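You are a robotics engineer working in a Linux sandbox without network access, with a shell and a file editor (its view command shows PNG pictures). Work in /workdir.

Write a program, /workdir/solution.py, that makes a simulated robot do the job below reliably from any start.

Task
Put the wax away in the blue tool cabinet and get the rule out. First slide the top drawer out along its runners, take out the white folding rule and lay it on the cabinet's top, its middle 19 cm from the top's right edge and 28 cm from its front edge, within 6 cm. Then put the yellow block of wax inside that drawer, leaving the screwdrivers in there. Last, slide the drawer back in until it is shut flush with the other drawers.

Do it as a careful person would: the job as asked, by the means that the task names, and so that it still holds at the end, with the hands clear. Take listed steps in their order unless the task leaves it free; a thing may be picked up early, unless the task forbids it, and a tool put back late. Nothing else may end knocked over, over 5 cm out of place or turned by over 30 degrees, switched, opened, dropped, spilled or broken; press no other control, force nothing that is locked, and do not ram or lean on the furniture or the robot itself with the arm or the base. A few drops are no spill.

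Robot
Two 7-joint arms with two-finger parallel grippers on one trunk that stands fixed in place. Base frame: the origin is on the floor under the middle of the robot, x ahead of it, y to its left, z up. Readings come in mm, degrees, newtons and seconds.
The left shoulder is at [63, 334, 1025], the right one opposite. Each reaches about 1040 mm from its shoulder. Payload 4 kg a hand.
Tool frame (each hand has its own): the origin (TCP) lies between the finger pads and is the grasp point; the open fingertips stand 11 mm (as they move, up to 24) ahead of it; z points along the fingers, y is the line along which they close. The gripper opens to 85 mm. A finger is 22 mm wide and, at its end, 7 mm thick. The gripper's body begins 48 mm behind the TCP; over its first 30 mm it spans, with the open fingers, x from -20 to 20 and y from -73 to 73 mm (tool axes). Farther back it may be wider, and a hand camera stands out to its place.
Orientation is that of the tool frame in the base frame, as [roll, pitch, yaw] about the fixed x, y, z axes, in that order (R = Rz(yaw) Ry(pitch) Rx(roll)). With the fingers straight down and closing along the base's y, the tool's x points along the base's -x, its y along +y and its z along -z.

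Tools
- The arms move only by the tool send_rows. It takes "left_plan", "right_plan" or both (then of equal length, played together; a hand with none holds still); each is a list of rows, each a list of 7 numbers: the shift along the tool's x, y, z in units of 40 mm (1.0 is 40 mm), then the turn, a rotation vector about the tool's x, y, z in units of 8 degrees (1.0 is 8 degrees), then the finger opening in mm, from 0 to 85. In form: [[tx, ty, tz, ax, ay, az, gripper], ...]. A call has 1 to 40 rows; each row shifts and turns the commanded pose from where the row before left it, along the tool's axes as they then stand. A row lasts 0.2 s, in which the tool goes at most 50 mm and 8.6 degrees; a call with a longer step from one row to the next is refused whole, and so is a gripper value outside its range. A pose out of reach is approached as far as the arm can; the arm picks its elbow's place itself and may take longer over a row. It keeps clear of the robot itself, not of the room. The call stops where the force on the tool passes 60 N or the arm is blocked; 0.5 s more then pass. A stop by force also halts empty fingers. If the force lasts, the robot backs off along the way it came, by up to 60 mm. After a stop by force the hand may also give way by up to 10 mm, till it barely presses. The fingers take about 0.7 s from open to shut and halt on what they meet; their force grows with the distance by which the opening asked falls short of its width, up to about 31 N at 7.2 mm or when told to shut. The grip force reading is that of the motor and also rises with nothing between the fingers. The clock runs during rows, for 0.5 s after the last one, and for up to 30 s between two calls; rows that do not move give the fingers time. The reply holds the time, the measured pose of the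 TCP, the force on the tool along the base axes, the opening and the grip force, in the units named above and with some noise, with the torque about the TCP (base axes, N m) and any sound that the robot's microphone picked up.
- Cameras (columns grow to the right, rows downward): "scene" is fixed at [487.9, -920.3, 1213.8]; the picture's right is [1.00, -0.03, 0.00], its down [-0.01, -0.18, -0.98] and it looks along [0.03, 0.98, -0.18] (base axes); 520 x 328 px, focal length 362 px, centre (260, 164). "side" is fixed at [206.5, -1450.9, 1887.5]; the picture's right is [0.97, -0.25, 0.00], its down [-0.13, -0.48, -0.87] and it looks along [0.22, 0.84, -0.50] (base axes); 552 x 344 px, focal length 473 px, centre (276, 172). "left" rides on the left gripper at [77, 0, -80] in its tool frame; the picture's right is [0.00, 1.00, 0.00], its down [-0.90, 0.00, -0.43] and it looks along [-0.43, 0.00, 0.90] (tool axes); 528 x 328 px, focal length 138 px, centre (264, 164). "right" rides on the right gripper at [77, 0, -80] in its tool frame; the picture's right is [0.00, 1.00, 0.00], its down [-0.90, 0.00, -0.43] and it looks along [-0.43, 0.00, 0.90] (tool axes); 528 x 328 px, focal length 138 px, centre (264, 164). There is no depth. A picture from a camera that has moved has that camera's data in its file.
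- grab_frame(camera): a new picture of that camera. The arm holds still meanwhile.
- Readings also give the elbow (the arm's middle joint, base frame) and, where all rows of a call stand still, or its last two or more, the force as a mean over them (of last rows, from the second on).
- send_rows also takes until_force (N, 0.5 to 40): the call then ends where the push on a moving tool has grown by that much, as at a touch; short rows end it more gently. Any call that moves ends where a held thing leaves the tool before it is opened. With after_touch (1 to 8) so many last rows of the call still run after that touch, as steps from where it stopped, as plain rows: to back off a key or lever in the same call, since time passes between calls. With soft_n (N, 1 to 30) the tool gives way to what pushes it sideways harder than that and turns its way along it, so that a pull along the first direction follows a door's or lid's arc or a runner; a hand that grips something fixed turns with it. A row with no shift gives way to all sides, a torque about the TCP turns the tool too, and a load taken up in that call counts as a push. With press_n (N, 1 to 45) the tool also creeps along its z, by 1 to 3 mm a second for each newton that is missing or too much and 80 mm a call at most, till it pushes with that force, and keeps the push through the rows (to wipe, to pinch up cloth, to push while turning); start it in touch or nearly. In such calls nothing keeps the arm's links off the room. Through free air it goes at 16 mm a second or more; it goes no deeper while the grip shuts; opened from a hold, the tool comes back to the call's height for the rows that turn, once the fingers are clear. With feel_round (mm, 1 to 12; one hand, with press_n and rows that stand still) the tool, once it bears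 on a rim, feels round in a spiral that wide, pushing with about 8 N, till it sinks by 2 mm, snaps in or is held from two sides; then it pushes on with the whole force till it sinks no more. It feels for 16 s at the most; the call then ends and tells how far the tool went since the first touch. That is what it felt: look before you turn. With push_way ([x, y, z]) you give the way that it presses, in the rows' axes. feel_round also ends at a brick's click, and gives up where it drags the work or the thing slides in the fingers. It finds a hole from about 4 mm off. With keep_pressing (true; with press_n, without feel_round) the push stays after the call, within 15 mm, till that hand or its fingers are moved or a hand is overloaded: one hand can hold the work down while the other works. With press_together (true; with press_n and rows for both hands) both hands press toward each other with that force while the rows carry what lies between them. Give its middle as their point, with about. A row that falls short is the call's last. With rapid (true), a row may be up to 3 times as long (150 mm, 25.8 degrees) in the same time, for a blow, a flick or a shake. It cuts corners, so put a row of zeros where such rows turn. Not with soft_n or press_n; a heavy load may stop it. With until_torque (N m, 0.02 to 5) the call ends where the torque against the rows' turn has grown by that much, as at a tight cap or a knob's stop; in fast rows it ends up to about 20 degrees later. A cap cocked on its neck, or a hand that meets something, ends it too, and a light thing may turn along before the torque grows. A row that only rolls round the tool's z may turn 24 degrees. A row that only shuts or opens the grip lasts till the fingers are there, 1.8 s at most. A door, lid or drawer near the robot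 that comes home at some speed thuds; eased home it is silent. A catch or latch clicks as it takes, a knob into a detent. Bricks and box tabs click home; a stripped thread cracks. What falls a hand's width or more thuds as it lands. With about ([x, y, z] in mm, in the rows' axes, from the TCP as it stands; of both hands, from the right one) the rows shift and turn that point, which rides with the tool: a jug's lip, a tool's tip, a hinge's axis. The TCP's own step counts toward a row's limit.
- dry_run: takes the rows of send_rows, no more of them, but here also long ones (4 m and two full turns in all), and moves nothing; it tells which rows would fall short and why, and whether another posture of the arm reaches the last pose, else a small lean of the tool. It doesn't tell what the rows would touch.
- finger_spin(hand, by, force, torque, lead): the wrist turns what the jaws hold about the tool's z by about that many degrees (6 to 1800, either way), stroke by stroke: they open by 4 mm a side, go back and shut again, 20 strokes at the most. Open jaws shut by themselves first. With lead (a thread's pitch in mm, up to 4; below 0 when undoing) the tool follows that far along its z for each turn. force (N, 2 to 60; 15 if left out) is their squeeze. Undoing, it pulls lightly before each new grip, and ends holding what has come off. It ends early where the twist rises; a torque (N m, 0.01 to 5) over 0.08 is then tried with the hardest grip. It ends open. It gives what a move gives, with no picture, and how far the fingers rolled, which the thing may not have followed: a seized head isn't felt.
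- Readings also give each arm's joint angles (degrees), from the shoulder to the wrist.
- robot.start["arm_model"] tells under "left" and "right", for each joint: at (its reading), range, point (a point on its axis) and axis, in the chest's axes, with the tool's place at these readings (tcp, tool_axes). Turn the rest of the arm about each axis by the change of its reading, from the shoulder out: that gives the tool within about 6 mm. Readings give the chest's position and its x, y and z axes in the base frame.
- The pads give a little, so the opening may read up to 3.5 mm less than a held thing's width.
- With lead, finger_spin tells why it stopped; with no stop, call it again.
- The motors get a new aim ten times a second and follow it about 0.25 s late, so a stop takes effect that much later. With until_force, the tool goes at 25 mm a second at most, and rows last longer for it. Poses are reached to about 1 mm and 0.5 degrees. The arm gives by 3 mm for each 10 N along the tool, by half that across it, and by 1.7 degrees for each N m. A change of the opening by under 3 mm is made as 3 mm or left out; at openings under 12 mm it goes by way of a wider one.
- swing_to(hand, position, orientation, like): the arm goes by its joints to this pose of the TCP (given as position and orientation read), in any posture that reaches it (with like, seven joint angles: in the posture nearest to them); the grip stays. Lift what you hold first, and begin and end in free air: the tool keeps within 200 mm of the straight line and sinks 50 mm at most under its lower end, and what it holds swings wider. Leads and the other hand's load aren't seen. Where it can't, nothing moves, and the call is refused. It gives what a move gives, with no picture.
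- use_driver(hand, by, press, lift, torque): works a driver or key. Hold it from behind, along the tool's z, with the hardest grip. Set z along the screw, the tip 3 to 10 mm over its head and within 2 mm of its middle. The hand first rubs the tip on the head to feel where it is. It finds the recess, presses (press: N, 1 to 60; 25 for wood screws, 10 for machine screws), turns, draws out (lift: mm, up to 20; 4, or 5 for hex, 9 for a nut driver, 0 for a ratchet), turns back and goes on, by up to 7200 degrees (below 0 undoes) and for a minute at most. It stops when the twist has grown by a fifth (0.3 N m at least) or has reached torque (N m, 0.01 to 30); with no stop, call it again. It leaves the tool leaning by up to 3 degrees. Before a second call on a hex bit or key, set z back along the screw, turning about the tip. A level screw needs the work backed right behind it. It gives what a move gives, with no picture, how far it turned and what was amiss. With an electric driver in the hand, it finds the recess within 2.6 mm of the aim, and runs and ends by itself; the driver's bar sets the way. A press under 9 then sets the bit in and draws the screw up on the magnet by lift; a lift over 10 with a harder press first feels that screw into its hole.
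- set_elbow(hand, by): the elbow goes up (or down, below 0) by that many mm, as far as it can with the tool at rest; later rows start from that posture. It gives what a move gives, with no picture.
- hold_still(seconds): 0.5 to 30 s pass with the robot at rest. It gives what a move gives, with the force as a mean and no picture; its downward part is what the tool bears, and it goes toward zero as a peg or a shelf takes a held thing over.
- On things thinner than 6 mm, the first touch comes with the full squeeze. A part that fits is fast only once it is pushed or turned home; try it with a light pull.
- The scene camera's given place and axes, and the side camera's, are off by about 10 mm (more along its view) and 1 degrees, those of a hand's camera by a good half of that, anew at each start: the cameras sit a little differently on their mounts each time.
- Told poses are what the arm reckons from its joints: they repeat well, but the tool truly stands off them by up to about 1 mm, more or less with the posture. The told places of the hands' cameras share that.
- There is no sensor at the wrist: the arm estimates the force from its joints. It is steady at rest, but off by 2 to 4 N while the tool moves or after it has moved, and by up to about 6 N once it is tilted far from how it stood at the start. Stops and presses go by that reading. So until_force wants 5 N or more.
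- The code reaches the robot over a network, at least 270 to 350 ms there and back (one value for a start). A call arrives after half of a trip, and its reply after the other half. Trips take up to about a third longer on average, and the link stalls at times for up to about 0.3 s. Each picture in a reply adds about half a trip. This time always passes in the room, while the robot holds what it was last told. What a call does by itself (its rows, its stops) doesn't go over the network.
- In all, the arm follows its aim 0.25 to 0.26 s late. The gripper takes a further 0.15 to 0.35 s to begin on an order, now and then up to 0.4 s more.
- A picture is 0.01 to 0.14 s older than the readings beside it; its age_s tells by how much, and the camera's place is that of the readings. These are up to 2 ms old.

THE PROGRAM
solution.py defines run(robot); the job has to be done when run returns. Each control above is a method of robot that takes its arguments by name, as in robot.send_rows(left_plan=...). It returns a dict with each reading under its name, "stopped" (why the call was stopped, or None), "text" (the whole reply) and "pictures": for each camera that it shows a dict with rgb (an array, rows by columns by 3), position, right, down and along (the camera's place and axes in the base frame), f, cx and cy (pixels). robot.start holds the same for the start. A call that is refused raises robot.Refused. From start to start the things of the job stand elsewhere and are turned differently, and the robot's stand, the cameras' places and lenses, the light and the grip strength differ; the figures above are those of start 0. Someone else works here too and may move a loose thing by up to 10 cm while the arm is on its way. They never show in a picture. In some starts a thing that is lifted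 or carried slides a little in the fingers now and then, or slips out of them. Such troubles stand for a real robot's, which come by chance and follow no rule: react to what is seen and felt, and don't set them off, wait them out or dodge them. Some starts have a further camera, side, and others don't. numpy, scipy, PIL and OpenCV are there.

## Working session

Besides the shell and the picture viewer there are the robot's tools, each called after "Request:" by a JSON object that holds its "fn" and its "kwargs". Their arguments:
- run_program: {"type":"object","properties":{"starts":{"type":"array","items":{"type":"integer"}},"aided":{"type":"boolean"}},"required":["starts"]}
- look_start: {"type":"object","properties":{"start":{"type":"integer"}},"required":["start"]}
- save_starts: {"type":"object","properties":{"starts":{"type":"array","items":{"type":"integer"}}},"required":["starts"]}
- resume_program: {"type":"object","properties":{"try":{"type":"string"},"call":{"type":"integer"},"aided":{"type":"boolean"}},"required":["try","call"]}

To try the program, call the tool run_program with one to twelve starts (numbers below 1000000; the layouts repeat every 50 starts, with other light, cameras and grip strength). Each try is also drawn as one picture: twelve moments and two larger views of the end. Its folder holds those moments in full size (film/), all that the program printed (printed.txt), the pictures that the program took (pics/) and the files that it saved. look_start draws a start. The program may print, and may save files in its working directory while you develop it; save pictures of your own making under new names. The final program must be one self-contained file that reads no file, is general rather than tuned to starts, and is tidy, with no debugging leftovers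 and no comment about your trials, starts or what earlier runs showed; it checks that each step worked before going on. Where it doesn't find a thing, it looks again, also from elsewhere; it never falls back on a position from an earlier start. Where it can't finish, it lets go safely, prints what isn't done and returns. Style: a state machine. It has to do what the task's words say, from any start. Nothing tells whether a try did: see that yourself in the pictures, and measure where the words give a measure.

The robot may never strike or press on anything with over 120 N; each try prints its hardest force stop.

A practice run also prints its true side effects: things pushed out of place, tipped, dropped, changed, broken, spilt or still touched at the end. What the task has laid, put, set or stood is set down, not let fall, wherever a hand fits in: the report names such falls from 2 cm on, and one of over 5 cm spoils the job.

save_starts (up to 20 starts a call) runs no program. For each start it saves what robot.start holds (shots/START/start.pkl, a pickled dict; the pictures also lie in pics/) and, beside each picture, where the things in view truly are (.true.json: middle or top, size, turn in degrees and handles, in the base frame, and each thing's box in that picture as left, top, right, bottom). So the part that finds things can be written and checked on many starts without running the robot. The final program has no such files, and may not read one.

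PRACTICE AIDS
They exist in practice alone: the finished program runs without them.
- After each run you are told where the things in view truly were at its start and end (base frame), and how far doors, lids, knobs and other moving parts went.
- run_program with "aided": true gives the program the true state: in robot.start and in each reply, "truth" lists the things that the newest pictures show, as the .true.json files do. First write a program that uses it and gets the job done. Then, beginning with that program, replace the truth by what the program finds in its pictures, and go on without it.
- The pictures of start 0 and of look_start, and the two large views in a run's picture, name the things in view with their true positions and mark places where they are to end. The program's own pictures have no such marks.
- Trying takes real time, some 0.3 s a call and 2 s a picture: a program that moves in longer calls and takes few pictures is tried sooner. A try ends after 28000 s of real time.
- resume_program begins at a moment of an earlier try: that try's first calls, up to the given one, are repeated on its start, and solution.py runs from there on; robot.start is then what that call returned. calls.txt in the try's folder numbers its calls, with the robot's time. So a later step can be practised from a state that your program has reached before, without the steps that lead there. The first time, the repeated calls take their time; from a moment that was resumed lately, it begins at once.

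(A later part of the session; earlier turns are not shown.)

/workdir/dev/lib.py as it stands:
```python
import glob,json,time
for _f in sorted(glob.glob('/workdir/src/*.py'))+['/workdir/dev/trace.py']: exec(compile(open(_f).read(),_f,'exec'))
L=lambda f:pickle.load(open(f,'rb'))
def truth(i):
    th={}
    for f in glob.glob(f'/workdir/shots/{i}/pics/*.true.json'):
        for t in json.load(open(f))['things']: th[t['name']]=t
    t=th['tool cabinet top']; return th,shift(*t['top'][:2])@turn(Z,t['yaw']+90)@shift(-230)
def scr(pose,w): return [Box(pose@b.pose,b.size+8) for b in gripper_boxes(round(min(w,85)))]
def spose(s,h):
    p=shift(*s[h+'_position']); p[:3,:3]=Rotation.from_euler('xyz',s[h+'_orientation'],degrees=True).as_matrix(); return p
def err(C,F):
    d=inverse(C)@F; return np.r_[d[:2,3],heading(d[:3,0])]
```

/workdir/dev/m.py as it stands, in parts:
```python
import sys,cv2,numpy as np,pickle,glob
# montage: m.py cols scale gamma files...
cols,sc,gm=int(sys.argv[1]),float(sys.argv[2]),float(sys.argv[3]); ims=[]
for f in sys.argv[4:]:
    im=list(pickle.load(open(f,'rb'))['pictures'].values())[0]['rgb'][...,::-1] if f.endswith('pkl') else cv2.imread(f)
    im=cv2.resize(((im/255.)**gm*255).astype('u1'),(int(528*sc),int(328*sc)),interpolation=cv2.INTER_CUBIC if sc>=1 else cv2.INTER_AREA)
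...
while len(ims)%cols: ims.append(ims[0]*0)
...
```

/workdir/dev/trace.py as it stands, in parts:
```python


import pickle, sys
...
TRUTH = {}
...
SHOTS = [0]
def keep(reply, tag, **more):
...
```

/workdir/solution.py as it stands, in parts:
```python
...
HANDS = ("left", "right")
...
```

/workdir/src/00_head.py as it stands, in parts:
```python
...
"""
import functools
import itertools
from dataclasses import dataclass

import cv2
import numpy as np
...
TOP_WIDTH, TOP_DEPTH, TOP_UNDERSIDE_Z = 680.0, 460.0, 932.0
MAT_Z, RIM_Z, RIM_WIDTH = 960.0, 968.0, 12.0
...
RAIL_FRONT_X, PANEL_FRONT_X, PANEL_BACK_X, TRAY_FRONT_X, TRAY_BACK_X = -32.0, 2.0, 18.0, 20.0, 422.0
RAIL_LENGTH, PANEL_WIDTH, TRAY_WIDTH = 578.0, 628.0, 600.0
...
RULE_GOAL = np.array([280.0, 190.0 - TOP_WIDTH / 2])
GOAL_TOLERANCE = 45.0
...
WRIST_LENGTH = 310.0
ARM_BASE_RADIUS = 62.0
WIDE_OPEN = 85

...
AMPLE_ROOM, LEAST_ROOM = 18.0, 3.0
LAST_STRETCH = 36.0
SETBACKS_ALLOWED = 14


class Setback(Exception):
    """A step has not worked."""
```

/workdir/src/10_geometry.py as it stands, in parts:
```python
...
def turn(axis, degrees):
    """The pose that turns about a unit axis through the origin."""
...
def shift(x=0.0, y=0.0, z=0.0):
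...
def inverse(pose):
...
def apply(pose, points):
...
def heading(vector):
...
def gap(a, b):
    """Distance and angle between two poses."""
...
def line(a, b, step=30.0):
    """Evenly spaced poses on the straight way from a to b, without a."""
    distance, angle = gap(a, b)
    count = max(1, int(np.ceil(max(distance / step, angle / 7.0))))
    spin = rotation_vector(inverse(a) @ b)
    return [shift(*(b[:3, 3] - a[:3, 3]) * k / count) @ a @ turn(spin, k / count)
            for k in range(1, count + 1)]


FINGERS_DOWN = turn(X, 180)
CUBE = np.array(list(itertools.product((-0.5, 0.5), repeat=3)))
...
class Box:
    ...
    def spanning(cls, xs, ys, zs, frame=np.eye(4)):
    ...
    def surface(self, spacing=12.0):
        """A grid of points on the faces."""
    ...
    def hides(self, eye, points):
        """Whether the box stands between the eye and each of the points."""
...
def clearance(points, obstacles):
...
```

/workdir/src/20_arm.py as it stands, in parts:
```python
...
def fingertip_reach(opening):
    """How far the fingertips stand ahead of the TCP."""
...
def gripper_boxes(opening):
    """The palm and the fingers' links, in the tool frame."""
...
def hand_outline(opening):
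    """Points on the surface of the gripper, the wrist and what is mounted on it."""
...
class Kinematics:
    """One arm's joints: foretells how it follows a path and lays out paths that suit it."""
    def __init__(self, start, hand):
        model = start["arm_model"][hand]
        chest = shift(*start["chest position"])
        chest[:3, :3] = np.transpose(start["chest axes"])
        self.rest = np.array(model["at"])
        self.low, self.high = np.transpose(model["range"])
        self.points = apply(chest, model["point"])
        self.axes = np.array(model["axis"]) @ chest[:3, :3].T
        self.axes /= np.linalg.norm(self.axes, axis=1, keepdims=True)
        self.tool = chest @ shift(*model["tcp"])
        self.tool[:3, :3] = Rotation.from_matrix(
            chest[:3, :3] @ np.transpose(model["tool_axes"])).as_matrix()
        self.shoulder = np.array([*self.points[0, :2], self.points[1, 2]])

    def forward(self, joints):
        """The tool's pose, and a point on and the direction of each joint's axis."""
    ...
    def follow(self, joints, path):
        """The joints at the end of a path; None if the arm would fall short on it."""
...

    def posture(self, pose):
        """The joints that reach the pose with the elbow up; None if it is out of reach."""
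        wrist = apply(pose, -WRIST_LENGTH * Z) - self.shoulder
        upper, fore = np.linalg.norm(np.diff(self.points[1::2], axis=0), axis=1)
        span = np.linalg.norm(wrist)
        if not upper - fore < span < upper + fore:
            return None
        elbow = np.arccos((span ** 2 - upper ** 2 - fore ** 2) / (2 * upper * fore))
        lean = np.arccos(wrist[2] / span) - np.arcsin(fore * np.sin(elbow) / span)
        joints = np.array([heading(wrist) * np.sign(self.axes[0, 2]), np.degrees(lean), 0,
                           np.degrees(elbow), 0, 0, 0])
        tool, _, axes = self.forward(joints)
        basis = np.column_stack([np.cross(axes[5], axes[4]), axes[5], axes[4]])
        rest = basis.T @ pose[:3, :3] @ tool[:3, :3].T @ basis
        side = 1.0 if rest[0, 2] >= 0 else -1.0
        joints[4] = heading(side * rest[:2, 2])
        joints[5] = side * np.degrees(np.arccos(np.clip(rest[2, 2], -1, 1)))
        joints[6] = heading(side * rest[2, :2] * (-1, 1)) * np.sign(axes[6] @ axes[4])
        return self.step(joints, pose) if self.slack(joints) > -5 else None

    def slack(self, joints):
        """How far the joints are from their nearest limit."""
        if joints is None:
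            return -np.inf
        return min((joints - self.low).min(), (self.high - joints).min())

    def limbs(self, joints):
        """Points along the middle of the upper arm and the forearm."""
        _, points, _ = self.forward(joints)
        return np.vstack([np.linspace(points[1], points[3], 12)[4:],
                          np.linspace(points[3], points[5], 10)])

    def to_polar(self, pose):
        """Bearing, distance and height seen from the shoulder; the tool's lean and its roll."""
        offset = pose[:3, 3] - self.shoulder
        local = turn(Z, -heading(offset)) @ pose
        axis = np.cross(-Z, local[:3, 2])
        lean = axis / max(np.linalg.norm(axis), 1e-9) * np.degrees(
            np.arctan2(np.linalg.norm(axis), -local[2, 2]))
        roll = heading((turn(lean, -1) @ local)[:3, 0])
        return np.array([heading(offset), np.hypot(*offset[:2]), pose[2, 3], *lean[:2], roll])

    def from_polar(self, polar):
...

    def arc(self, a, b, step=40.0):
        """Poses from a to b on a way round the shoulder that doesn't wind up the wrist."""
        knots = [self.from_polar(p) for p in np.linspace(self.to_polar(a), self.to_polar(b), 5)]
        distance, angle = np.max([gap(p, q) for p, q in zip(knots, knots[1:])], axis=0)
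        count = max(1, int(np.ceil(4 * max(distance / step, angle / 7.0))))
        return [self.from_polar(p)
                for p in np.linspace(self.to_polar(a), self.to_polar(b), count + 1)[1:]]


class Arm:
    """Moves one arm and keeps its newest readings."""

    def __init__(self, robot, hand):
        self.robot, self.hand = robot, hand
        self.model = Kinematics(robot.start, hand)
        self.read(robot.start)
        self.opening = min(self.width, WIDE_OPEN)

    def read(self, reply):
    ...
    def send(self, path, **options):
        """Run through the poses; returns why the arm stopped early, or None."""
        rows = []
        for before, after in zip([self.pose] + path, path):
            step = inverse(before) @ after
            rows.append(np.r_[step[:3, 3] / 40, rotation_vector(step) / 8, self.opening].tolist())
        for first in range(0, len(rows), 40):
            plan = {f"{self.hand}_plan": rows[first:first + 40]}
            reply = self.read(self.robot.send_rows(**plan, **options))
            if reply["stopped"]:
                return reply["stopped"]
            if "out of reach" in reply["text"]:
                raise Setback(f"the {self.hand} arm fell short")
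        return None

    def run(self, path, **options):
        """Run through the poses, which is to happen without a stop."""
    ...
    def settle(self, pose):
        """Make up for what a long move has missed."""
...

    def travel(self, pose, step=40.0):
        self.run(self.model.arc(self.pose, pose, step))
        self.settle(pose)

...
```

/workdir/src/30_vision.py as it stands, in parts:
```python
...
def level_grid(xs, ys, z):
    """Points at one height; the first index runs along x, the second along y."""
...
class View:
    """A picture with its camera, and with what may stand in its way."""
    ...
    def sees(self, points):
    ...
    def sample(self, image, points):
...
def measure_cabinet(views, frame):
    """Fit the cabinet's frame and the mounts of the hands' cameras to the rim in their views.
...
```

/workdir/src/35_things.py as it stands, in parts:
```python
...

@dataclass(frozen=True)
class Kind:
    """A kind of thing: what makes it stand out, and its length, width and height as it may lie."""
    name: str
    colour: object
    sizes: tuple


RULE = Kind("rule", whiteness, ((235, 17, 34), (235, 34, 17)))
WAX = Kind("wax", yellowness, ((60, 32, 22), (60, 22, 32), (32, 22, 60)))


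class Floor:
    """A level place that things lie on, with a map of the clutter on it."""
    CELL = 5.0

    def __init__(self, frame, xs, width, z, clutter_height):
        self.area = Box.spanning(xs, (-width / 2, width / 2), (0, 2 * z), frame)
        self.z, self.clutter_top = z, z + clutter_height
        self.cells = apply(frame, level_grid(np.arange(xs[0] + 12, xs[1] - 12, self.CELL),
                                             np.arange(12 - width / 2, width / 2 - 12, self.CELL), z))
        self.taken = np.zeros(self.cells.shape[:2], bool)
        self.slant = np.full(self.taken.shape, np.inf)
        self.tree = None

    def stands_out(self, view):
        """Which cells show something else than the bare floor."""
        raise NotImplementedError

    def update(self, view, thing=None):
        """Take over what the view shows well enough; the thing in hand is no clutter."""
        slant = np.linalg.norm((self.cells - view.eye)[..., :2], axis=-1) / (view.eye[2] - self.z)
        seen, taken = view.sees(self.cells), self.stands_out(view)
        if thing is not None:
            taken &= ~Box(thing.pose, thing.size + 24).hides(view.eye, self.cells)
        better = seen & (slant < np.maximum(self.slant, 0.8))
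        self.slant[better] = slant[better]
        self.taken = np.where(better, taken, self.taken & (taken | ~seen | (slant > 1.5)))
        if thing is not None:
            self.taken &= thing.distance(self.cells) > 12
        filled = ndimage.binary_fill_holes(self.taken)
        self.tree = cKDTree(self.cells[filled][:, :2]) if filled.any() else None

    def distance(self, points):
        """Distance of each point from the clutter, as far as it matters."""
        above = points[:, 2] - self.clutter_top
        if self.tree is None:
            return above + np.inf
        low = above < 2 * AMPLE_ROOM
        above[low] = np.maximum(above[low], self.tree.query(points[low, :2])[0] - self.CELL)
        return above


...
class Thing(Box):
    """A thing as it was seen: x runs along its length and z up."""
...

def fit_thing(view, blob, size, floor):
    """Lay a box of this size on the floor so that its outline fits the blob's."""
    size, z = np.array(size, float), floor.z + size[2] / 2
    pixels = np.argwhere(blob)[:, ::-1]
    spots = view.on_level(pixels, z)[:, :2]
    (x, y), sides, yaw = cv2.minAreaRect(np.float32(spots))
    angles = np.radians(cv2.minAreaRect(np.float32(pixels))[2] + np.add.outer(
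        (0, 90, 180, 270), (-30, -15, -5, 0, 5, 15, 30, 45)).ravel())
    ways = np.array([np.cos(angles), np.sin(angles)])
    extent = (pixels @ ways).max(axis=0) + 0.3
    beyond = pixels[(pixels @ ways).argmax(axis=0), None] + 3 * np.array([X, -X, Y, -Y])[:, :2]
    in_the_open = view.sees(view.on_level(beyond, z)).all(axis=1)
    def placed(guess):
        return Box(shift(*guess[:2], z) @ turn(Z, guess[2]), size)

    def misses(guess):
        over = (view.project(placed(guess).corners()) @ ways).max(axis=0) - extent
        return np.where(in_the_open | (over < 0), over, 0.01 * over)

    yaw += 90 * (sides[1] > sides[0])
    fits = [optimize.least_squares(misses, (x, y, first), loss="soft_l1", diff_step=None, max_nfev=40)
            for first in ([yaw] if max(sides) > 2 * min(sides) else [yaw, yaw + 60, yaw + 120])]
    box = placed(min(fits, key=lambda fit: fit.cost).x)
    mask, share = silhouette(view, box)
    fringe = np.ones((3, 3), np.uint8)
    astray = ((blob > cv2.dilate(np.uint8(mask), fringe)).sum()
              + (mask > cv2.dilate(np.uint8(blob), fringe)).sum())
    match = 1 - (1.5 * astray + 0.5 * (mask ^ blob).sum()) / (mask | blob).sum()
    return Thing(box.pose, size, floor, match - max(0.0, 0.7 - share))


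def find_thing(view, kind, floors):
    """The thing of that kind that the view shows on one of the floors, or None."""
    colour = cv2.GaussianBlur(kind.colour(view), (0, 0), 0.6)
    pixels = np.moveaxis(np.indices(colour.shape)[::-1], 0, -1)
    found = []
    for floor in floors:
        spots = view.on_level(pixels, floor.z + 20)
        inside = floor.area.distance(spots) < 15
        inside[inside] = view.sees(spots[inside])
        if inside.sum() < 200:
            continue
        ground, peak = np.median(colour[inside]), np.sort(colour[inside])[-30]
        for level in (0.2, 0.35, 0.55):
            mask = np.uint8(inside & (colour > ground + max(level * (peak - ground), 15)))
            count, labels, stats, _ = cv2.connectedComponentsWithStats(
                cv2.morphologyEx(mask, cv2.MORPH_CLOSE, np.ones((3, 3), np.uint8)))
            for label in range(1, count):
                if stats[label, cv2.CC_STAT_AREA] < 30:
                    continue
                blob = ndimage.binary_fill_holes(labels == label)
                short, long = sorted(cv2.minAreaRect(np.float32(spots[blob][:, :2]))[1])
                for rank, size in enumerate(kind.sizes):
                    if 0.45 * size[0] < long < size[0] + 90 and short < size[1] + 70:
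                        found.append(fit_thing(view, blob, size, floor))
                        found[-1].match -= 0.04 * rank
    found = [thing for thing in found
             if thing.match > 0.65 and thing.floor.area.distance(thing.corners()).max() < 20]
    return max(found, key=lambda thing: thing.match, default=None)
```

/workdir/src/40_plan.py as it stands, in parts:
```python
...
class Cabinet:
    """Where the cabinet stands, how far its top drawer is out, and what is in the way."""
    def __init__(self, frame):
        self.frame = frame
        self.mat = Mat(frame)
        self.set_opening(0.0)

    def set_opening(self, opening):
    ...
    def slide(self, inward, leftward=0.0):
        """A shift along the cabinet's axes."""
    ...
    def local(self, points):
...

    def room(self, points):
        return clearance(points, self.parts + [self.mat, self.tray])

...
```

```bash
cd /workdir && ls runs/006_start5 && python dev/m.py 3 1 0.7 runs/006_start5/shot*open.pkl runs/006_start21/shot*open.pkl runs/006_start22/shot*open.pkl runs/005_start4/shot*open.pkl
```

```text
calls.txt
film
film.png
pics
printed.txt
shot_01_survey.pkl
shot_02_survey.pkl
shot_03_survey.pkl
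shot_04_rail.pkl
shot_05_ajar.pkl
shot_06_open.pkl
shot_07_open.pkl
shot_08_open.pkl
shot_09_scene.pkl
solution.py
```

View /workdir/view/z.png

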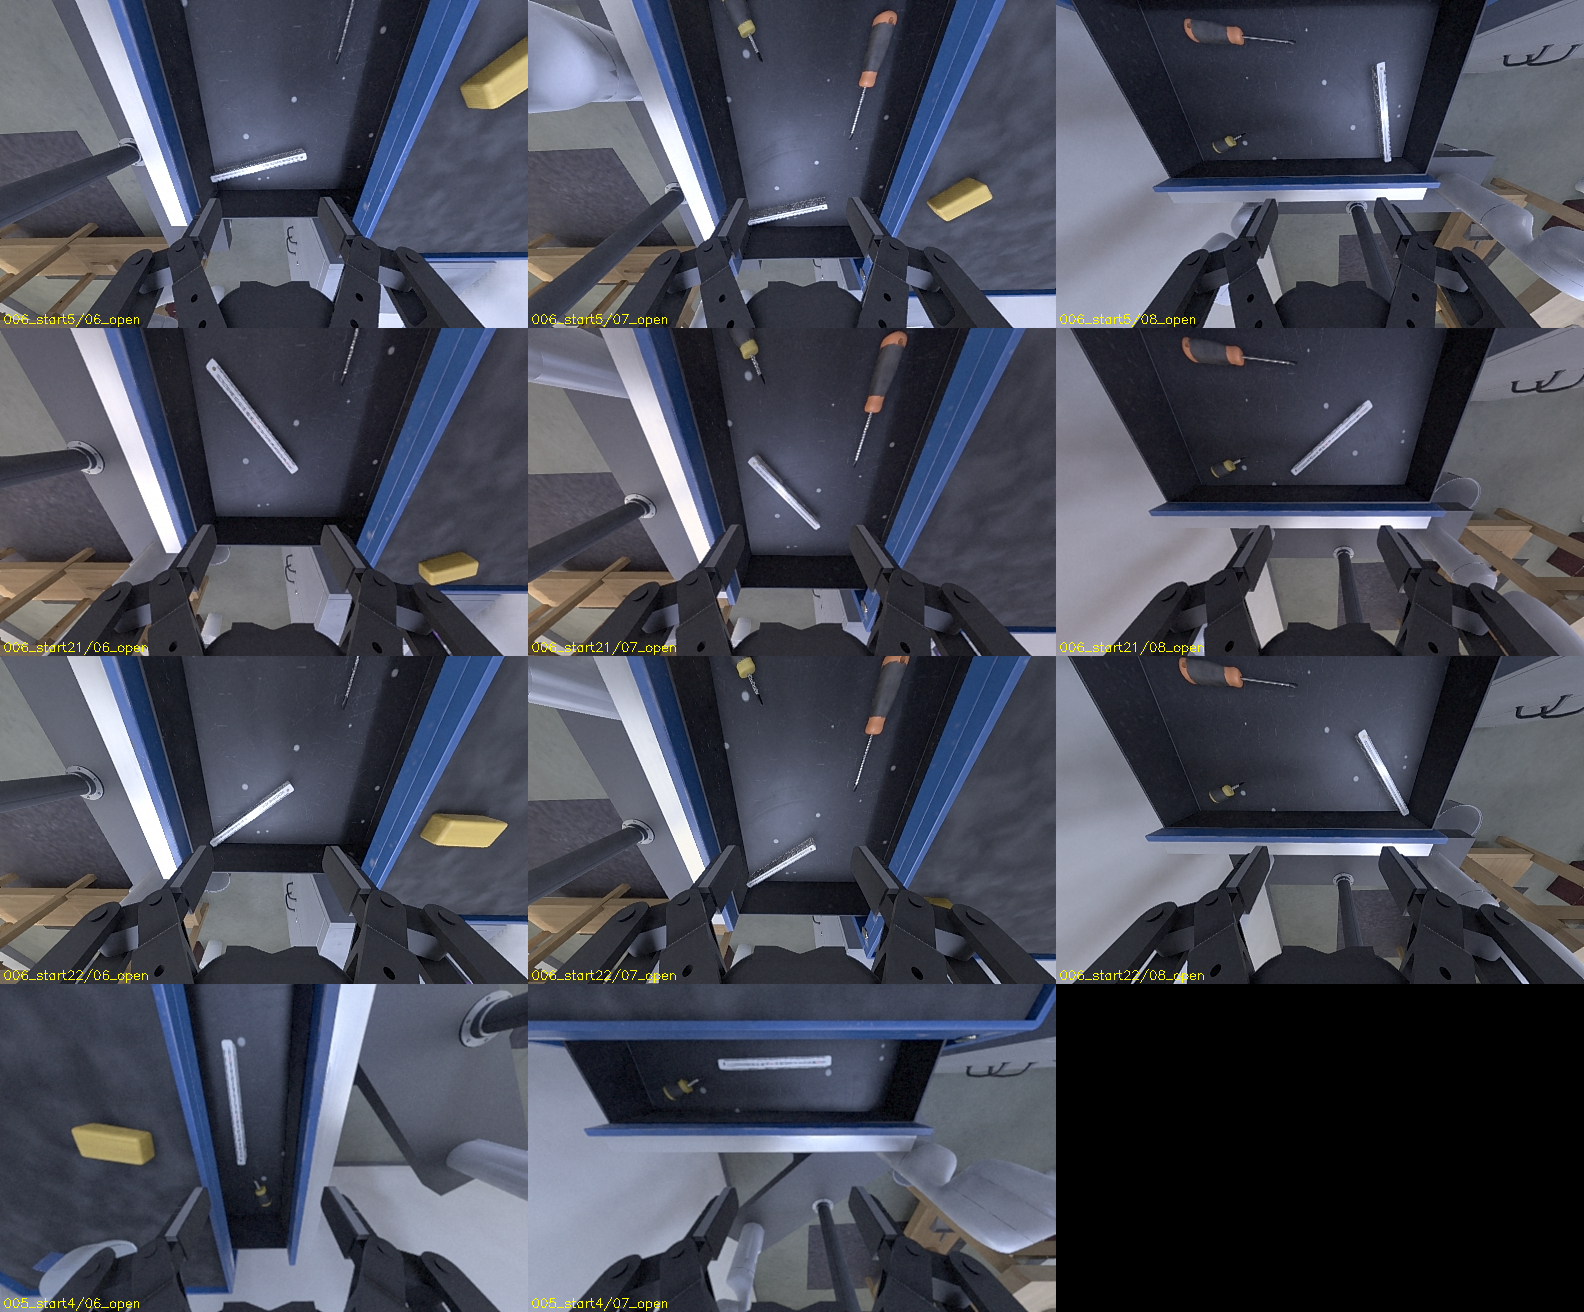

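View /workdir/start0/pics/000_side.png

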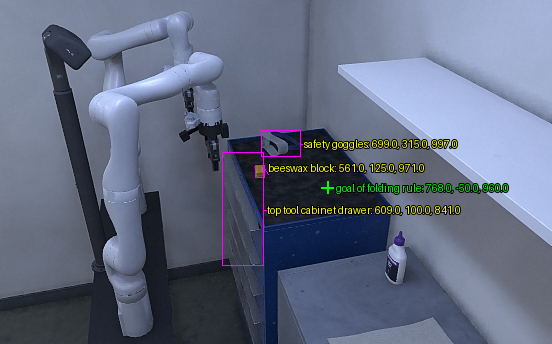

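```bash
cd /workdir && python --version && cat > dev/t10.py <<'E'
exec(open('dev/lib.py').read())
for i in range(30):
    s=L(f'shots/{i}/start.pkl')
    if i==0:
        for h in HANDS: print(s['arm_model'][h]['range'], Kinematics(s,h).axes[0], Kinematics(s,h).shoulder)
        print(s.keys())
    th,C=truth(i)
    print(i,*[f"{Kinematics(s,h).to_polar(spose(s,h))[[0,1,2,5]].round()} {np.array(s[h+'_joint angles']).round()}" for h in HANDS],C[:2,3], *[apply(inverse(C),th[n]['centre'])[:2].round() for n in ('beeswax block','safety goggles') if n in th])
E
python dev/t10.py | tr -d '.' | tr -s ' '
```

```text
Python 3.13.15
[[-1750, 1750], [-1260, 1260], [-1750, 1750], [20, 1450], [-1750, 1750], [-1170, 1170], [-1750, 1750]] [ 0 0 -1] [ 601 3298 1025 ]
[[-1750, 1750], [-1260, 1260], [-1750, 1750], [20, 1450], [-1750, 1750], [-1170, 1170], [-1750, 1750]] [0 0 1] [ 599 -3302 1025 ]
dict_keys(['stopped', 'text', 'time_s', 'left_position', 'left_orientation', 'left_ft_force', 'left_torque', 'left_width', 'left_grip_force', 'left_joint angles', 'left_elbow', 'right_position', 'right_orientation', 'right_ft_force', 'right_torque', 'right_width', 'right_grip_force', 'right_joint angles', 'right_elbow', 'chest position', 'chest axes', 'pictures', 'arm_model'])
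0 [ -27 293 1227 -153] [ 40 -2 12 75 1 106 153] [ 35 363 1172 145] [ 35 7 0 76 0 97 145] [488 100] [73 25] [211 215]
1 [ -15 345 1165 -165] [-43 18 -81 78 18 98 145] [ 38 384 1138 142] [ 35 10 -3 79 0 91 142] [488 100] [ 36 -72] [109 100]
2 [ -10 313 1138 -170] [ -99 -22 -76 88 -22 97 -158] [ 40 404 1138 140] [ 38 12 -2 76 0 92 140] [488 150] [230 18] [211 201]
3 [ -22 255 1235 -158] [100 -16 53 78 14 111 136] [ 40 407 1138 140] [ 40 13 0 75 -0 92 140] [488 200] [ 93 -176] [175 100]
4 [ -49 484 1138 -131] [ 53 24 6 59 -3 97 133] [ -21 363 1138 -159] [ 16 7 45 84 -5 91 -152] [ 4514 -2394] [ 84 -20] [211 227]
5 [ -6 289 1195 -174] [ 86 -13 63 83 12 102 158] [ 41 408 1138 139] [ 40 13 -0 75 -0 92 140] [488 200] [ 67 -47] [211 155]
6 [ 41 351 1181 139] [ -15 5 30 77 -2 99 -136] [ 17 355 1138 163] [-33 13 -63 82 11 92 151] [488 100] [ 108 -216]
7 [ -24 402 1138 -156] [ -4 16 -39 75 10 93 147] [ 30 318 1207 150] [ 28 2 -1 75 0 103 150] [538 100] [ 63 -200] [110 100]
8 [ -19 367 1139 -161] [-14 10 -40 81 6 91 155] [ 36 369 1161 144] [ 35 8 -1 77 0 95 144] [488 200] [ 100 -231] [211 189]
9 [ -21 243 1239 -159] [ 65 -10 33 78 6 110 150] [ 39 392 1182 141] [ 36 11 -3 69 0 100 141] [488 150] [122 -57]
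10 [ -31 324 1210 -149] [ 27 3 -4 74 0 104 149] [ 33 348 1162 147] [ 33 5 0 80 0 95 147] [488 100] [ 53 -61] [138 100]
11 [ -6 292 1200 -174] [ -70 18 -104 79 18 105 150] [ 42 424 1226 138] [ 42 18 -0 52 0 111 138] [488 200] [121 -75] [114 100]
12 [ -13 329 1166 -167] [115 -14 85 84 14 97 152] [ 39 394 1138 141] [ 36 11 -3 77 1 92 141] [538 150] [188 36] [211 191]
13 [ -21 386 1138 -159] [-19 16 -55 78 13 93 145] [ 23 399 1138 157] [ -6 15 -40 76 10 93 148] [488 100] [ 76 -291] [211 191]
14 [ -24 271 1212 -156] [ 28 -5 4 80 0 104 155] [ 41 415 1183 139] [ 40 15 -1 64 0 101 139] [488 150] [139 16] [211 167]
15 [ -13 327 1137 -168] [ 2 2 -11 88 0 90 168] [ 35 486 1173 145] [ 30 26 -10 50 5 104 142] [488 150] [97 38] [211 220]
16 [ -16 348 1138 -164] [ -2 5 -19 84 2 91 162] [ 21 382 1138 159] [-19 16 -54 78 13 93 146] [538 100] [122 -51] [211 208]
17 [ -24 271 1250 -156] [ 32 -3 7 72 0 111 155] [ 42 420 1178 138] [ 12 21 -49 63 16 102 124] [488 100] [72 76]
18 [ -0 374 1138 -180] [-51 23 -79 79 23 96 156] [ 41 412 1138 139] [ 40 13 -1 74 0 92 139] [488 150] [228 80] [211 224]
19 [ -17 352 1138 -164] [ 0 6 -18 84 2 91 162] [ 40 406 1188 140] [ 40 14 -0 65 0 102 140] [538 150] [ 86 -128] [154 100]
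20 [ -27 291 1223 -153] [103 -8 64 77 8 107 144] [ 27 429 1138 153] [ 8 18 -29 70 9 94 145] [488 100] [ 41 -13] [211 222]
21 [ -18 362 1138 -162] [-38 25 -86 81 25 96 135] [ 21 383 1138 159] [-18 15 -52 78 12 92 147] [588 150] [ 116 -271] [211 199]
22 [ -28 299 1232 -152] [ 39 -0 11 73 0 108 152] [ 33 342 1206 147] [ 30 5 -4 72 0 103 147] [588 150] [ 59 -157]
23 [ -36 373 1175 -144] [ 31 9 -6 74 1 98 143] [ 31 325 1204 149] [ 31 2 1 75 -0 103 150] [588 50] [ 76 -94]
24 [ 8 334 1171 172] [ 64 19 102 82 -19 101 -146] [ 39 395 1191 141] [ 37 12 -2 66 0 102 141] [488 150] [137 42] [211 222]
25 [ -27 292 1226 -153] [ 57 -2 28 75 1 107 152] [ 37 382 1138 143] [ 36 9 -2 79 0 91 142] [488 200] [ 62 -165] [119 100]
26 [ -27 291 1213 -153] [ 80 -5 48 79 4 104 149] [ 39 395 1182 141] [ 37 12 -2 68 0 100 141] [488 150] [316 35] [211 234]
27 [ -45 557 1138 -135] [ 43 38 -6 36 4 106 134] [ -12 211 1234 -168] [ -77 -17 -38 81 -11 112 -144] [ 5224 -2394] [307 19] [210 208]
28 [ -24 264 1240 -156] [ 29 -5 5 75 0 110 156] [ 41 416 1187 139] [ 41 15 0 63 0 102 139] [538 100] [ 51 124]
29 [ -30 317 1210 -150] [ 30 2 1 75 0 104 150] [ 38 390 1138 142] [ 35 10 -4 78 1 92 141] [488 100] [ 48 -108] [155 100]
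```

```bash
cd /workdir && python - <<'E'
import re
def sub(f,a,b,n=1):
    s=open(f).read(); assert s.count(a)>=1,(f,a); open(f,'w').write(s.replace(a,b) if n==0 else s.replace(a,b,n))
f='src/20_arm.py'
s=open(f).read()
a=s.index('    def slack(self'); b=s.index('    def to_polar(self')
s=s[:a]+'''    def slack(self, joints):
        """How far the joints are from their nearest limit."""
        if joints is None:
            return -np.inf
        return min((joints - self.low).min(), (self.high - joints).min())

    def strain(self, joints):
        """A cost that grows as a joint nears its limit or the elbow or the wrist straightens."""
        if joints is None:
            return BLOCKED
        spare = min(self.slack(joints), joints[3] - 14, joints[5] - 14, 95 - abs(joints[4]))
        return max(0.0, 22 - spare) + BLOCKED * (spare < 5)

'''+s[b:]
a=s.index('    def arc(self'); b=s.index('class Arm:')
s=s[:a]+'''    def arc(self, pose, joints, goal, step=40.0):
        """Poses on a way round the shoulder to the goal that doesn't wind up the wrist."""
        first, last = self.to_polar(pose), self.to_polar(goal)
        first[5] += 360 * round((-self.side * joints[6] - first[5]) / 360)
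        knots = [self.from_polar(polar) for polar in np.linspace(first, last, 9)]
        distance, angle = np.max([gap(a, b) for a, b in zip(knots, knots[1:])], axis=0)
        count = max(1, int(np.ceil(8 * max(distance, 5.5 * angle) / step)))
        return [self.from_polar(polar) for polar in np.linspace(first, last, count + 1)[1:]]

    def viewpoint(self, spot, roll):
        """A pose at or toward the spot, with the fingers as nearly down as the reach allows."""
        bearing, distance, height = self.to_polar(shift(*spot) @ FINGERS_DOWN)[:3]
        poses = [self.from_polar([bearing, np.clip(distance, 300, 760), height, 0, -lean, roll])
                 for lean in range(0, 55, 5)]
        return min(poses, key=lambda pose: max(self.strain(self.posture(pose)), 8))

    def parked_bulk(self):
        """The room that the arm takes up when it is parked."""
        frame = shift(*self.shoulder[:2]) @ turn(Z, self.side * PARK_BEARING)
        return [Box.spanning((-50, 50), (-55, 55), (700, 1520), frame),
                Box.spanning((-70, PARK_DISTANCE + 70), (-100, 100), (PARK_Z - 20, 1520), frame)]


'''+s[b:]
s=s.replace('''        self.rest = np.array(model["at"])''','''        self.side = 1 if hand == "left" else -1
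        self.rest = np.array(model["at"])''')
s=s.replace('''        self.opening = min(self.width, WIDE_OPEN)
''','''        self.opening = WIDE_OPEN
        self.mount = np.eye(4)
''')
a=s.index('    def travel(self')
s=s[:a]+'''    def travel(self, pose):
        self.run(self.model.arc(self.pose, self.joints, pose))
        self.settle(pose)

    def swing(self, pose):
        """Go to a pose nearby by the joints, into the posture with the elbow up."""
        like = self.model.posture(pose)
        if like is None:
            raise Setback(f"the {self.hand} arm has no posture for its next pose")
        angles = Rotation.from_matrix(pose[:3, :3]).as_euler("xyz", degrees=True)
        reply = self.read(self.robot.swing_to(hand=self.hand, position=pose[:3, 3].tolist(),
                                              orientation=angles.tolist(), like=like.tolist()))
        if reply["stopped"]:
            raise Setback(reply["stopped"])

    def raise_elbow(self):
        """Bring the elbow back up if it has wandered off to one side."""
        upright = self.model.posture(self.pose)
        if upright is not None:
            now, best = [self.model.forward(joints)[1][3] for joints in (self.joints, upright)]
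            if np.linalg.norm(now - best) > 50:
                self.read(self.robot.set_elbow(hand=self.hand, by=best[2] - now[2] + 20))

    def park(self):
        """Move out of the other arm's way, and untwist the shoulder there."""
        roll = 90 if self.model.side * self.joints[6] < 0 else -90
        pose = self.model.from_polar([self.model.side * PARK_BEARING, PARK_DISTANCE, PARK_Z, 0, 0, roll])
        if max(gap(self.pose, pose)) > 5:
            path = self.model.arc(self.pose, self.joints, pose)
            self.run([shift(z=min(25 * k, max(0, PARK_Z - p[2, 3]))) @ p for k, p in enumerate(path, 1)])
        if abs(self.joints[2]) > 25:
            self.swing(pose)

    def grip(self, opening, **options):
        self.opening = opening
        self.send([self.pose] * 2, **options)

    def view(self, screens):
        """A new picture from the hand's camera."""
        reply = self.robot.grab_frame(camera=self.hand)
        keep(reply, self.hand, pose=self.pose, width=self.width, mount=self.mount)  # DEV
        return View(reply["pictures"][self.hand], self.mount, self.fingers() + screens)

    def fingers(self):
        return [Box(self.pose @ box.pose, box.size + 8)
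                for box in gripper_boxes(round(np.clip(self.width, 0, WIDE_OPEN)))]
'''
s=s.replace('''        rows = []
        for before, after in zip([self.pose] + path, path):
''','''        rows, path = [], through(self.pose, path, 48.0)
        for before, after in zip([self.pose] + path, path):
''')
open(f,'w').write(s)

f='src/10_geometry.py'
sub(f,'angle / 7.0','angle / min(step / 3, 8.0)')
sub(f,'''FINGERS_DOWN = turn''','''def through(start, waypoints, step=30.0):
    """Poses along straight lines from the start through the waypoints."""
    return [pose for a, b in zip([start] + waypoints, waypoints) for pose in line(a, b, step)]


FINGERS_DOWN = turn''')

f='src/00_head.py'
sub(f,'import functools\nimport itertools\nfrom dataclasses import dataclass\n','import functools\nimport itertools\nfrom dataclasses import dataclass\nfrom enum import Enum, auto\n')
sub(f,'ARM_BASE_RADIUS = 62.0\n','ARM_BASE_RADIUS = 60.0\nPARK_BEARING, PARK_DISTANCE, PARK_Z = 30.0, 310.0, 1150.0\nFINGER_WIDTH = 22.0\n')
sub(f,'LAST_STRETCH = 36.0\n','LAST_STRETCH = 36.0\nHOVER_Z = 1008.0\nBLOCKED = 1000.0\n')

f='src/35_things.py'
s=open(f).read()
a=s.index('class Floor:'); b=s.index('@dataclass\nclass Thing')
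s=s[:a]+'''class Floor:
    """A level place that things lie on, with a map of the clutter on it."""
    CELL, BORDER = 5.0, 30

    def __init__(self, frame, xs, width, z, clutter_height):
        self.area = Box.spanning(xs, (-width / 2, width / 2), (0, 2 * z), frame)
        self.z, self.clutter_top = z, z + clutter_height
        corner = frame @ shift(xs[0] + 12, 12 - width / 2)
        self.cells = apply(corner, level_grid(
            *[np.arange(0, side - 24, self.CELL) for side in self.area.size[:2]], z))
        self.to_corner = inverse(corner)
        self.taken = np.zeros(self.cells.shape[:2], bool)
        self.slant = np.full(self.taken.shape, np.inf)
        self.free_radius = None

    def stands_out(self, view):
        """Which cells show something else than the bare floor."""
        raise NotImplementedError

    def update(self, view, things):
        """Take over what the view shows well enough; the given things are no clutter."""
        slant = np.linalg.norm((self.cells - view.eye)[..., :2], axis=-1) / (view.eye[2] - self.z)
        seen, taken = view.sees(self.cells), self.stands_out(view)
        for thing in things:
            seen &= ~Box(thing.pose, thing.size + 30).hides(view.eye, self.cells)
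            self.taken &= thing.distance(self.cells) > 20
        better = seen & (slant < np.maximum(self.slant, 0.7))
        self.slant[better] = slant[better]
        self.taken = np.where(better, taken, self.taken & (taken | ~seen | (slant > 1.2)))
        filled = ndimage.binary_fill_holes(
            ndimage.binary_closing(np.pad(self.taken, self.BORDER), np.ones((15, 15))))
        self.free_radius = None
        if filled.any():
            self.free_radius = self.CELL * (ndimage.distance_transform_edt(~filled)
                                            - ndimage.distance_transform_edt(filled) - 1)

    def distance(self, points):
        """Signed distance of each point from the clutter."""
        if self.free_radius is None:
            return np.full(len(points), np.inf)
        cells = apply(self.to_corner, points)[:, :2] / self.CELL + self.BORDER
        return np.maximum(points[:, 2] - self.clutter_top,
                          ndimage.map_coordinates(self.free_radius, cells.T, order=1, mode="nearest"))


class Mat(Floor):
    def __init__(self, frame):
        super().__init__(frame, (RIM_WIDTH, TOP_DEPTH - RIM_WIDTH), TOP_WIDTH - 2 * RIM_WIDTH,
                         MAT_Z, clutter_height=80)

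    def stands_out(self, view):
        shade, blueness = view.sample(view.green, self.cells), view.sample(view.blueness, self.cells)
        seen = view.sees(self.cells)
        ground = ndimage.grey_opening(ndimage.uniform_filter(np.where(seen, shade, 255), 3), 25)
        ground = np.minimum(ground, 1.5 * np.median(shade[seen])) if seen.any() else ground
        odd = (shade > 1.7 * ground + 12) & (blueness < 0.25) | (blueness < -0.2)
        return ndimage.binary_opening(odd & seen, np.ones((2, 2)))


class Tray(Floor):
    def __init__(self, frame, opening):
        super().__init__(frame, (TRAY_FRONT_X - opening, TRAY_BACK_X - opening), TRAY_WIDTH,
                         TRAY_Z, clutter_height=36)

    def stands_out(self, view):
        """The tools' handles are as dark as the tray, so their coloured parts stand for them."""
        warm = (view.sample(view.blueness, self.cells) < -0.16) & view.sees(self.cells)
        return ndimage.binary_dilation(ndimage.binary_opening(warm, np.ones((2, 2))))


'''+s[b:]
s=s.replace('''def fit_thing(view, blob, size, floor):
    """Lay a box of this size on the floor so that its outline fits the blob's."""
    size, z = np.array(size, float), floor.z + size[2] / 2
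''','''def fit_thing(view, blob, size, floor, lit):
    """Lay a box of this size on the floor so that its top, down by lit, fits the blob's outline."""
    z = floor.z + size[2] - lit / 2
''')
s=s.replace('turn(Z, guess[2]), size)','turn(Z, guess[2]), np.array([*size[:2], lit]))')
s=s.replace('''loss="soft_l1", diff_step=None, max_nfev=40)''','''loss="soft_l1", max_nfev=30)''')
s=s.replace('''    return Thing(box.pose, size, floor, match - max(0.0, 0.7 - share))''','''    return Thing(box.pose @ shift(z=(lit - size[2]) / 2), np.array(size), floor,
                 match - max(0.0, 0.7 - share))''')
s=s.replace('''                        found.append(fit_thing(view, blob, size, floor))
                        found[-1].match -= 0.04 * rank''','''                        for lit in (size[2], 2) if kind.shaded_sides else (size[2],):
                            found.append(fit_thing(view, blob, size, floor, lit))
                            found[-1].match -= 0.1 * rank''')
s=s.replace('''    sizes: tuple
''','''    sizes: tuple
    shaded_sides: bool
''').replace('(235, 34, 17)))','(235, 34, 17)), shaded_sides=True)').replace('(32, 22, 60)))','(32, 22, 60)), shaded_sides=False)')
open(f,'w').write(s)

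f='src/40_plan.py'
s=open(f).read()
s=s.replace('''        self.mat = Mat(frame)
''','''        self.mat = Mat(frame)
        self.things = {}
''')
a=s.index('    def room(self')
s=s[:a]+'''    def observe(self, view, kinds):
        """Note what the view shows, and return the things of these kinds that are in it."""
        view.screens += [Box(part.pose, part.size + (8, 8, 0)) for part in self.parts]
        floors = [floor for floor in (self.mat, self.tray) if view.eye[2] > floor.z + 60]
        found = {kind: thing for kind in kinds if (thing := find_thing(view, kind, floors))}
        self.things.update(found)
        for floor in floors:
            floor.update(view, self.things.values())
        return found

    def in_place(self, kind):
        thing = self.things[kind]
        if kind is WAX:
            return thing.floor.z == TRAY_Z
        miss = np.linalg.norm(self.local(thing.middle)[:2] - RULE_GOAL)
        return thing.floor.z == MAT_Z and miss < GOAL_TOLERANCE

    def places(self, kind, size):
        """Costs and poses for setting the thing down where it belongs, well clear of others."""
        if kind is RULE:
            floor = self.mat
            spots = [(np.hypot(*offset) / 2, RULE_GOAL + offset)
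                     for offset in ((0, 0), (-22, 0), (22, 0), (0, -22), (0, 22))]
        else:
            floor, middle = self.tray, (TRAY_FRONT_X - self.opening) / 2
            spots = [(abs(x) / 10 + abs(y + 100) / 40, (middle + x, y))
                     for x in (-40, -20, -10, 0, 10, 20) for y in range(-200, 101, 50)]
        others = [floor] + [thing for other, thing in self.things.items() if other is not kind]
        footprint = Box(np.eye(4), size * (1, 1, 0.01)).surface(20)
        places = []
        for (cost, spot), yaw in itertools.product(spots, range(0, 360, 15)):
            pose = self.frame @ shift(*spot, floor.z + size[2] / 2) @ turn(Z, yaw)
            room = clearance(apply(pose, footprint), others)
            places.append((cost + max(0, 130 - room) / 6 + 3 * max(0, 30 - room), pose))
        return places


@dataclass
class Grip:
    """A way to hold a thing: the tool's pose relative to it, as it is taken and once it is held."""
    cost: float
    taken: np.ndarray
    held: np.ndarray
    width: int
    opening: int


@functools.lru_cache(maxsize=None)
def grips(size):
    """Every way to take a box of this size off a floor."""
    thing, found = Box(np.eye(4), np.array(size)), []
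    for yaw, lean, tilt, offset, margin, lift in itertools.product(
            (0, 90, 180, 270), range(-40, 41, 10), (0, -12, 12, -24, 24), (0, -25, 25, -50, 50),
            (44, 20), (0, 8)):
        length, width = size[:2] if yaw % 180 == 0 else size[1::-1]
        if width > WIDE_OPEN - 20 or abs(offset) > length / 4:
            continue
        opening = min(width + margin, WIDE_OPEN)
        attitude = turn(Y, lean) @ FINGERS_DOWN @ shift(z=-12)
        tips = [(x * FINGER_WIDTH, y * (span + 16), fingertip_reach(span))
                for span in (width, opening) for x, y, _ in CUBE]
        drop = apply(turn(X, tilt) @ attitude, tips)[:, 2].min()
        pads = turn(Z, yaw) @ shift(offset, 0, 4 + lift - size[2] / 2 - drop)
        outline = hand_outline(opening)
        body = apply(pads @ attitude, outline[outline[:, 2] < -60])
        if thing.distance(body).min() > 10 and body[:, 2].min() > 32 - size[2] / 2:
            cost = (abs(lean) / 10 + 1.5 * abs(tilt) + abs(offset) / 2 + 4 * lift
                    + (width + 44 - opening) / 2)
            found.append(Grip(cost, pads @ turn(X, tilt) @ attitude, pads @ attitude, width, opening))
    return found


@dataclass
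class Reach:
    """An arm's way to a thing or a place: poses from the work up to free air."""
    cost: float
    planner: "Planner"
    grip: Grip
    way: list


class Planner:
    """Lays out one arm's moves about the cabinet while the other arm is parked."""

    def __init__(self, cabinet, arm, other_arm):
        self.cabinet, self.arm, self.other_arm = cabinet, arm, other_arm
        self.other_bulk = other_arm.model.parked_bulk()

    def crowding(self, points, handled=None, upward=False):
        """A cost that grows as the points near anything but the handled thing."""
        cabinet = self.cabinet
        solid = clearance(points, cabinet.parts + self.other_bulk + [cabinet.body] * upward)
        loose = clearance(points, [cabinet.mat, cabinet.tray]
                          + [thing for kind, thing in cabinet.things.items() if kind is not handled])
        return (5 * max(0, AMPLE_ROOM - solid) + BLOCKED * (solid < LEAST_ROOM)
                + 2 * max(0, AMPLE_ROOM - loose))

    def way_up(self, pose, outline, handled=None):
        """The cost and the poses of the roomiest way from this pose to above the rim."""
        climb = max(HOVER_Z - apply(pose, outline)[:, 2].min(), 12)
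        best = (np.inf, None)
        for inward in (0, 8, -8, 16, -16, 24, -24, 32, -32, -40, -48, -60):
            if abs(inward) / 4 < best[0]:
                aside = self.cabinet.slide(inward) @ pose
                way = [pose, shift(z=10) @ pose, shift(z=12) @ aside, shift(z=climb) @ aside]
                cost = (abs(inward) / 4 + self.crowding(apply(way[2], outline), handled, upward=True)
                        + self.crowding(apply(way[3], outline), handled))
                best = min(best, (cost, way), key=first)
        return best

    def reach(self, cost, grip, pose, kind, size):
        """Work out how the hand gets to this pose and away; None if it can't."""
        model, hand = self.arm.model, hand_outline(grip.opening)
        cost += model.strain(model.posture(pose))
        if cost < BLOCKED:
            cost += self.crowding(apply(pose, hand), kind)
        if cost < BLOCKED:
            load = Box(inverse(grip.held), size).surface()
            way_cost, way = self.way_up(pose, np.vstack([hand, load]), kind)
            cost += way_cost + model.strain(model.posture(way[-1]))
            if cost < BLOCKED:
                return Reach(cost, self, grip, way)
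        return None

    def route(self, pose, joints, waypoints, outline, step=40.0):
        """A path over the clutter to the first waypoint from which the arm can go on; or None."""
        model = self.arm.model
        arc = model.arc(pose, joints, waypoints[0], step)
        onward = through(waypoints[0], waypoints[1:], 60)
        from_ends = np.minimum(np.arange(len(arc)) + 1, np.arange(len(arc))[::-1])
        paths = []
        for hump, slope in ((0, 0), (30, 1), (60, 1), (60, 0.4), (110, 1), (110, 0.4)):
            path = [shift(z=min(hump, slope * step * k)) @ p for k, p in zip(from_ends, arc)]
            costs = [self.crowding(apply(p, outline)) for p in path]
            if max(costs) < BLOCKED:
                paths.append((sum(costs) + hump / 10, path))
        return next((path for _, path in sorted(paths, key=first)
                     if model.follow(joints, path + onward) is not None), None)

    def plan_placing(self, pose, joints, grip, kind, size, places):
        """The easiest reach for setting the held thing down, and the path to it; or None."""
        model = self.arm.model
        roll = model.to_polar(pose)[5]
        outline = np.vstack([hand_outline(grip.width), Box(inverse(grip.held), size).surface()])
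        options = [(cost, grip, place @ grip.held, kind, size) for cost, place in places]
        options = [(cost + abs(model.to_polar(rest[1])[5] - roll) / 25, *rest)
                   for cost, *rest in options if model.within_span(rest[1])]
        for reach in itertools.islice(cheapest_first(options, self.reach), 4):
            path = self.route(pose, joints, reach.way[::-1], outline, CARRY_STEP)
            if path:
                return reach, path
        return None


def first(pair):
    return pair[0]


def cheapest_first(options, work_out):
    """Work the options out in the order of their first cost, and yield them by their full cost."""
    ready = []
    for option in sorted(options, key=first):
        while ready and ready[0].cost <= option[0] + 2:
            yield ready.pop(0)
        if reach := work_out(*option):
            ready = sorted(ready + [reach], key=lambda each: each.cost)
    yield from ready


def plan_taking(planners, kind, thing, places, failures):
    """The easiest reach for taking the thing such that it can be set down; or None.

    Grasps like those that have failed are tried last.
    """
    def work_out(cost, planner, grip):
        pose = thing.pose @ grip.taken
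        cost += 25 * sum(max(gap(pose, failure)) < 15 for failure in failures)
        return planner.reach(cost, grip, pose, kind, thing.size)

    def transfers():
        options = [(grip.cost, planner, grip) for grip in grips(tuple(thing.size)) for planner in planners]
        for taking in cheapest_first(options, work_out):
            hover, planner = taking.way[-1], taking.planner
            placing = planner.plan_placing(hover, planner.arm.model.posture(hover), taking.grip,
                                           kind, thing.size, places)
            if placing:
                yield taking.cost + placing[0].cost, taking

    return min(itertools.islice(transfers(), 5), key=first, default=(None, None))[1]
'''
open(f,'w').write(s)
f='src/20_arm.py'
sub(f,'''    def posture(self, pose):
        """The joints that reach the pose with the elbow up; None if it is out of reach."""
        wrist = apply(pose, -WRIST_LENGTH * Z) - self.shoulder
        upper, fore = np.linalg.norm(np.diff(self.points[1::2], axis=0), axis=1)
        span = np.linalg.norm(wrist)
        if not upper - fore < span < upper + fore:
            return None
''','''    def within_span(self, pose):
        """Whether the upper arm and the forearm can bring the wrist to where the pose needs it."""
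        span = np.linalg.norm(apply(pose, -WRIST_LENGTH * Z) - self.shoulder)
        return np.ptp(self.limbs) < span < self.limbs.sum()

    def posture(self, pose):
        """The joints that reach the pose with the elbow up; None if it is out of reach."""
        if not self.within_span(pose):
            return None
        wrist = apply(pose, -WRIST_LENGTH * Z) - self.shoulder
        span, (upper, fore) = np.linalg.norm(wrist), self.limbs
''')
sub(f,'''self.points[1, 2]])
''','''self.points[1, 2]])
        self.limbs = np.linalg.norm(np.diff(self.points[1::2], axis=0), axis=1)
''')
sub('src/00_head.py','HOVER_Z = 1008.0\n','HOVER_Z = 1008.0\nCARRY_STEP = 26.0\n')
E
cat > dev/t9.py <<'E'
exec(open('dev/lib.py').read())
import io,contextlib
maps=[]
for d in sorted(glob.glob('runs/00[56]*')):
    rs=[L(f) for f in sorted(glob.glob(d+'/shot*survey.pkl'))]
    if not rs: continue
    h=list(rs[0]['pictures'])[0]; C=rs[0]['C']
    with contextlib.redirect_stdout(io.StringIO()): r=measure_cabinet({h:[View(r['pictures'][h],screens=scr(r['pose'],85)) for r in rs]},C)
    if r is None: continue
    F,M=r; cab=Cabinet(F); line_=d[9:]; t0=time.time()
    for f in sorted(glob.glob(d+'/shot*.pkl')):
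        if 'scene' in f or 'rail' in f: continue
        r=L(f); th={t['name']:t for t in r['truth']}; th={**truth(int(d.split('start')[1]))[0],**th}
        s=th['top tool cabinet drawer']['now']
        if abs(s-cab.opening)>5 and s>0: cab.set_opening(s)
        v=View(r['pictures'][h],M[h],scr(r['pose'],85))
        k,n=(WAX,'beeswax block') if 'survey' in f else (RULE,'folding rule')
        t=cab.observe(v,(RULE,WAX)).get(k)
        if t is None: line_+=' -'
        elif n not in th: line_+=' ??'
        else: line_+=f" {k.name[0]}({np.linalg.norm(t.middle-th[n]['centre']):.0f},{(heading(t.pose[:3,0])-th[n]['yaw']+90)%180-90:.0f},{t.match:.2f}{'' if tuple(t.size)==k.sizes[0] else 'X'})"
    print(line_,round(time.time()-t0,1))
    g=lambda fl:(np.pad(fl.taken,30)*120+(0 if fl.free_radius is None else (fl.free_radius<0)*90))[30:-30,30:-30]
    maps.append(np.vstack([np.pad(m+30,((2,2),(2,132-m.shape[1]))) for m in(g(cab.mat),g(cab.tray))]))
cv2.imwrite('view/z.png',np.hstack(maps).astype('u1'))
E
python dev/t9.py
```

```text
start0 w(2,1,0.97) w(3,-0,0.98) w(3,-1,0.96) - r(3,-0,0.94) r(3,-0,0.92) r(1,-0,0.91) 6.1
start4 w(3,-1,0.96) w(2,-1,0.98) w(1,3,0.94) r(3,-1,0.96) r(2,-0,0.91) r(3,0,0.89) 6.6
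start21 w(4,-3,0.95) w(3,-1,0.93) w(4,4,0.74) r(1,1,0.83) r(3,0,0.99) r(1,0,0.95) r(2,0,0.97) 6.5
start22 w(3,0,0.96) - w(2,0,0.97) - r(1,1,0.94) r(3,1,0.90) r(2,0,0.93) 6.2
start23 w(2,0,0.98) w(3,1,0.96) w(1,0,0.98) r(8,-3,0.67) r(1,-1,0.92) r(3,0,0.96) r(2,0,0.96) 7.3
start27 w(8,-6,0.96) w(3,-3,0.97) w(1,-0,0.96) - r(6,-2,0.90) r(3,-1,0.80) r(3,-1,0.94) 6.6
start3 w(2,0,0.96) w(2,-0,0.94) w(2,2,0.96) - r(2,1,0.93) r(2,1,0.93) r(2,1,0.91) 7.0
start5 w(2,2,0.96) w(3,1,0.97) w(4,0,0.98) - r(3,1,0.88) r(2,-0,0.92) r(2,1,0.92) 7.4
start6 w(3,-1,0.97) w(2,0,0.94) w(1,-1,0.97) r(11,-1,0.72) r(2,0,0.93) r(1,-0,0.95) r(2,0,0.94) 7.3
start7 w(2,-0,0.96) - w(1,2,0.97) r(4,1,0.68) r(1,0,0.93) r(1,0,0.93) r(2,0,0.93) 7.2
start8 w(4,-1,0.96) w(5,-0,0.72) w(1,1,0.98) r(2,0,0.94) r(2,0,0.96) r(1,0,0.96) r(2,-0,0.96) 6.0
start9 w(1,1,0.97) w(2,2,0.98) w(2,1,0.98) r(1,2,0.75) r(3,1,0.98) r(3,1,0.95) r(2,1,0.97) 6.5
```

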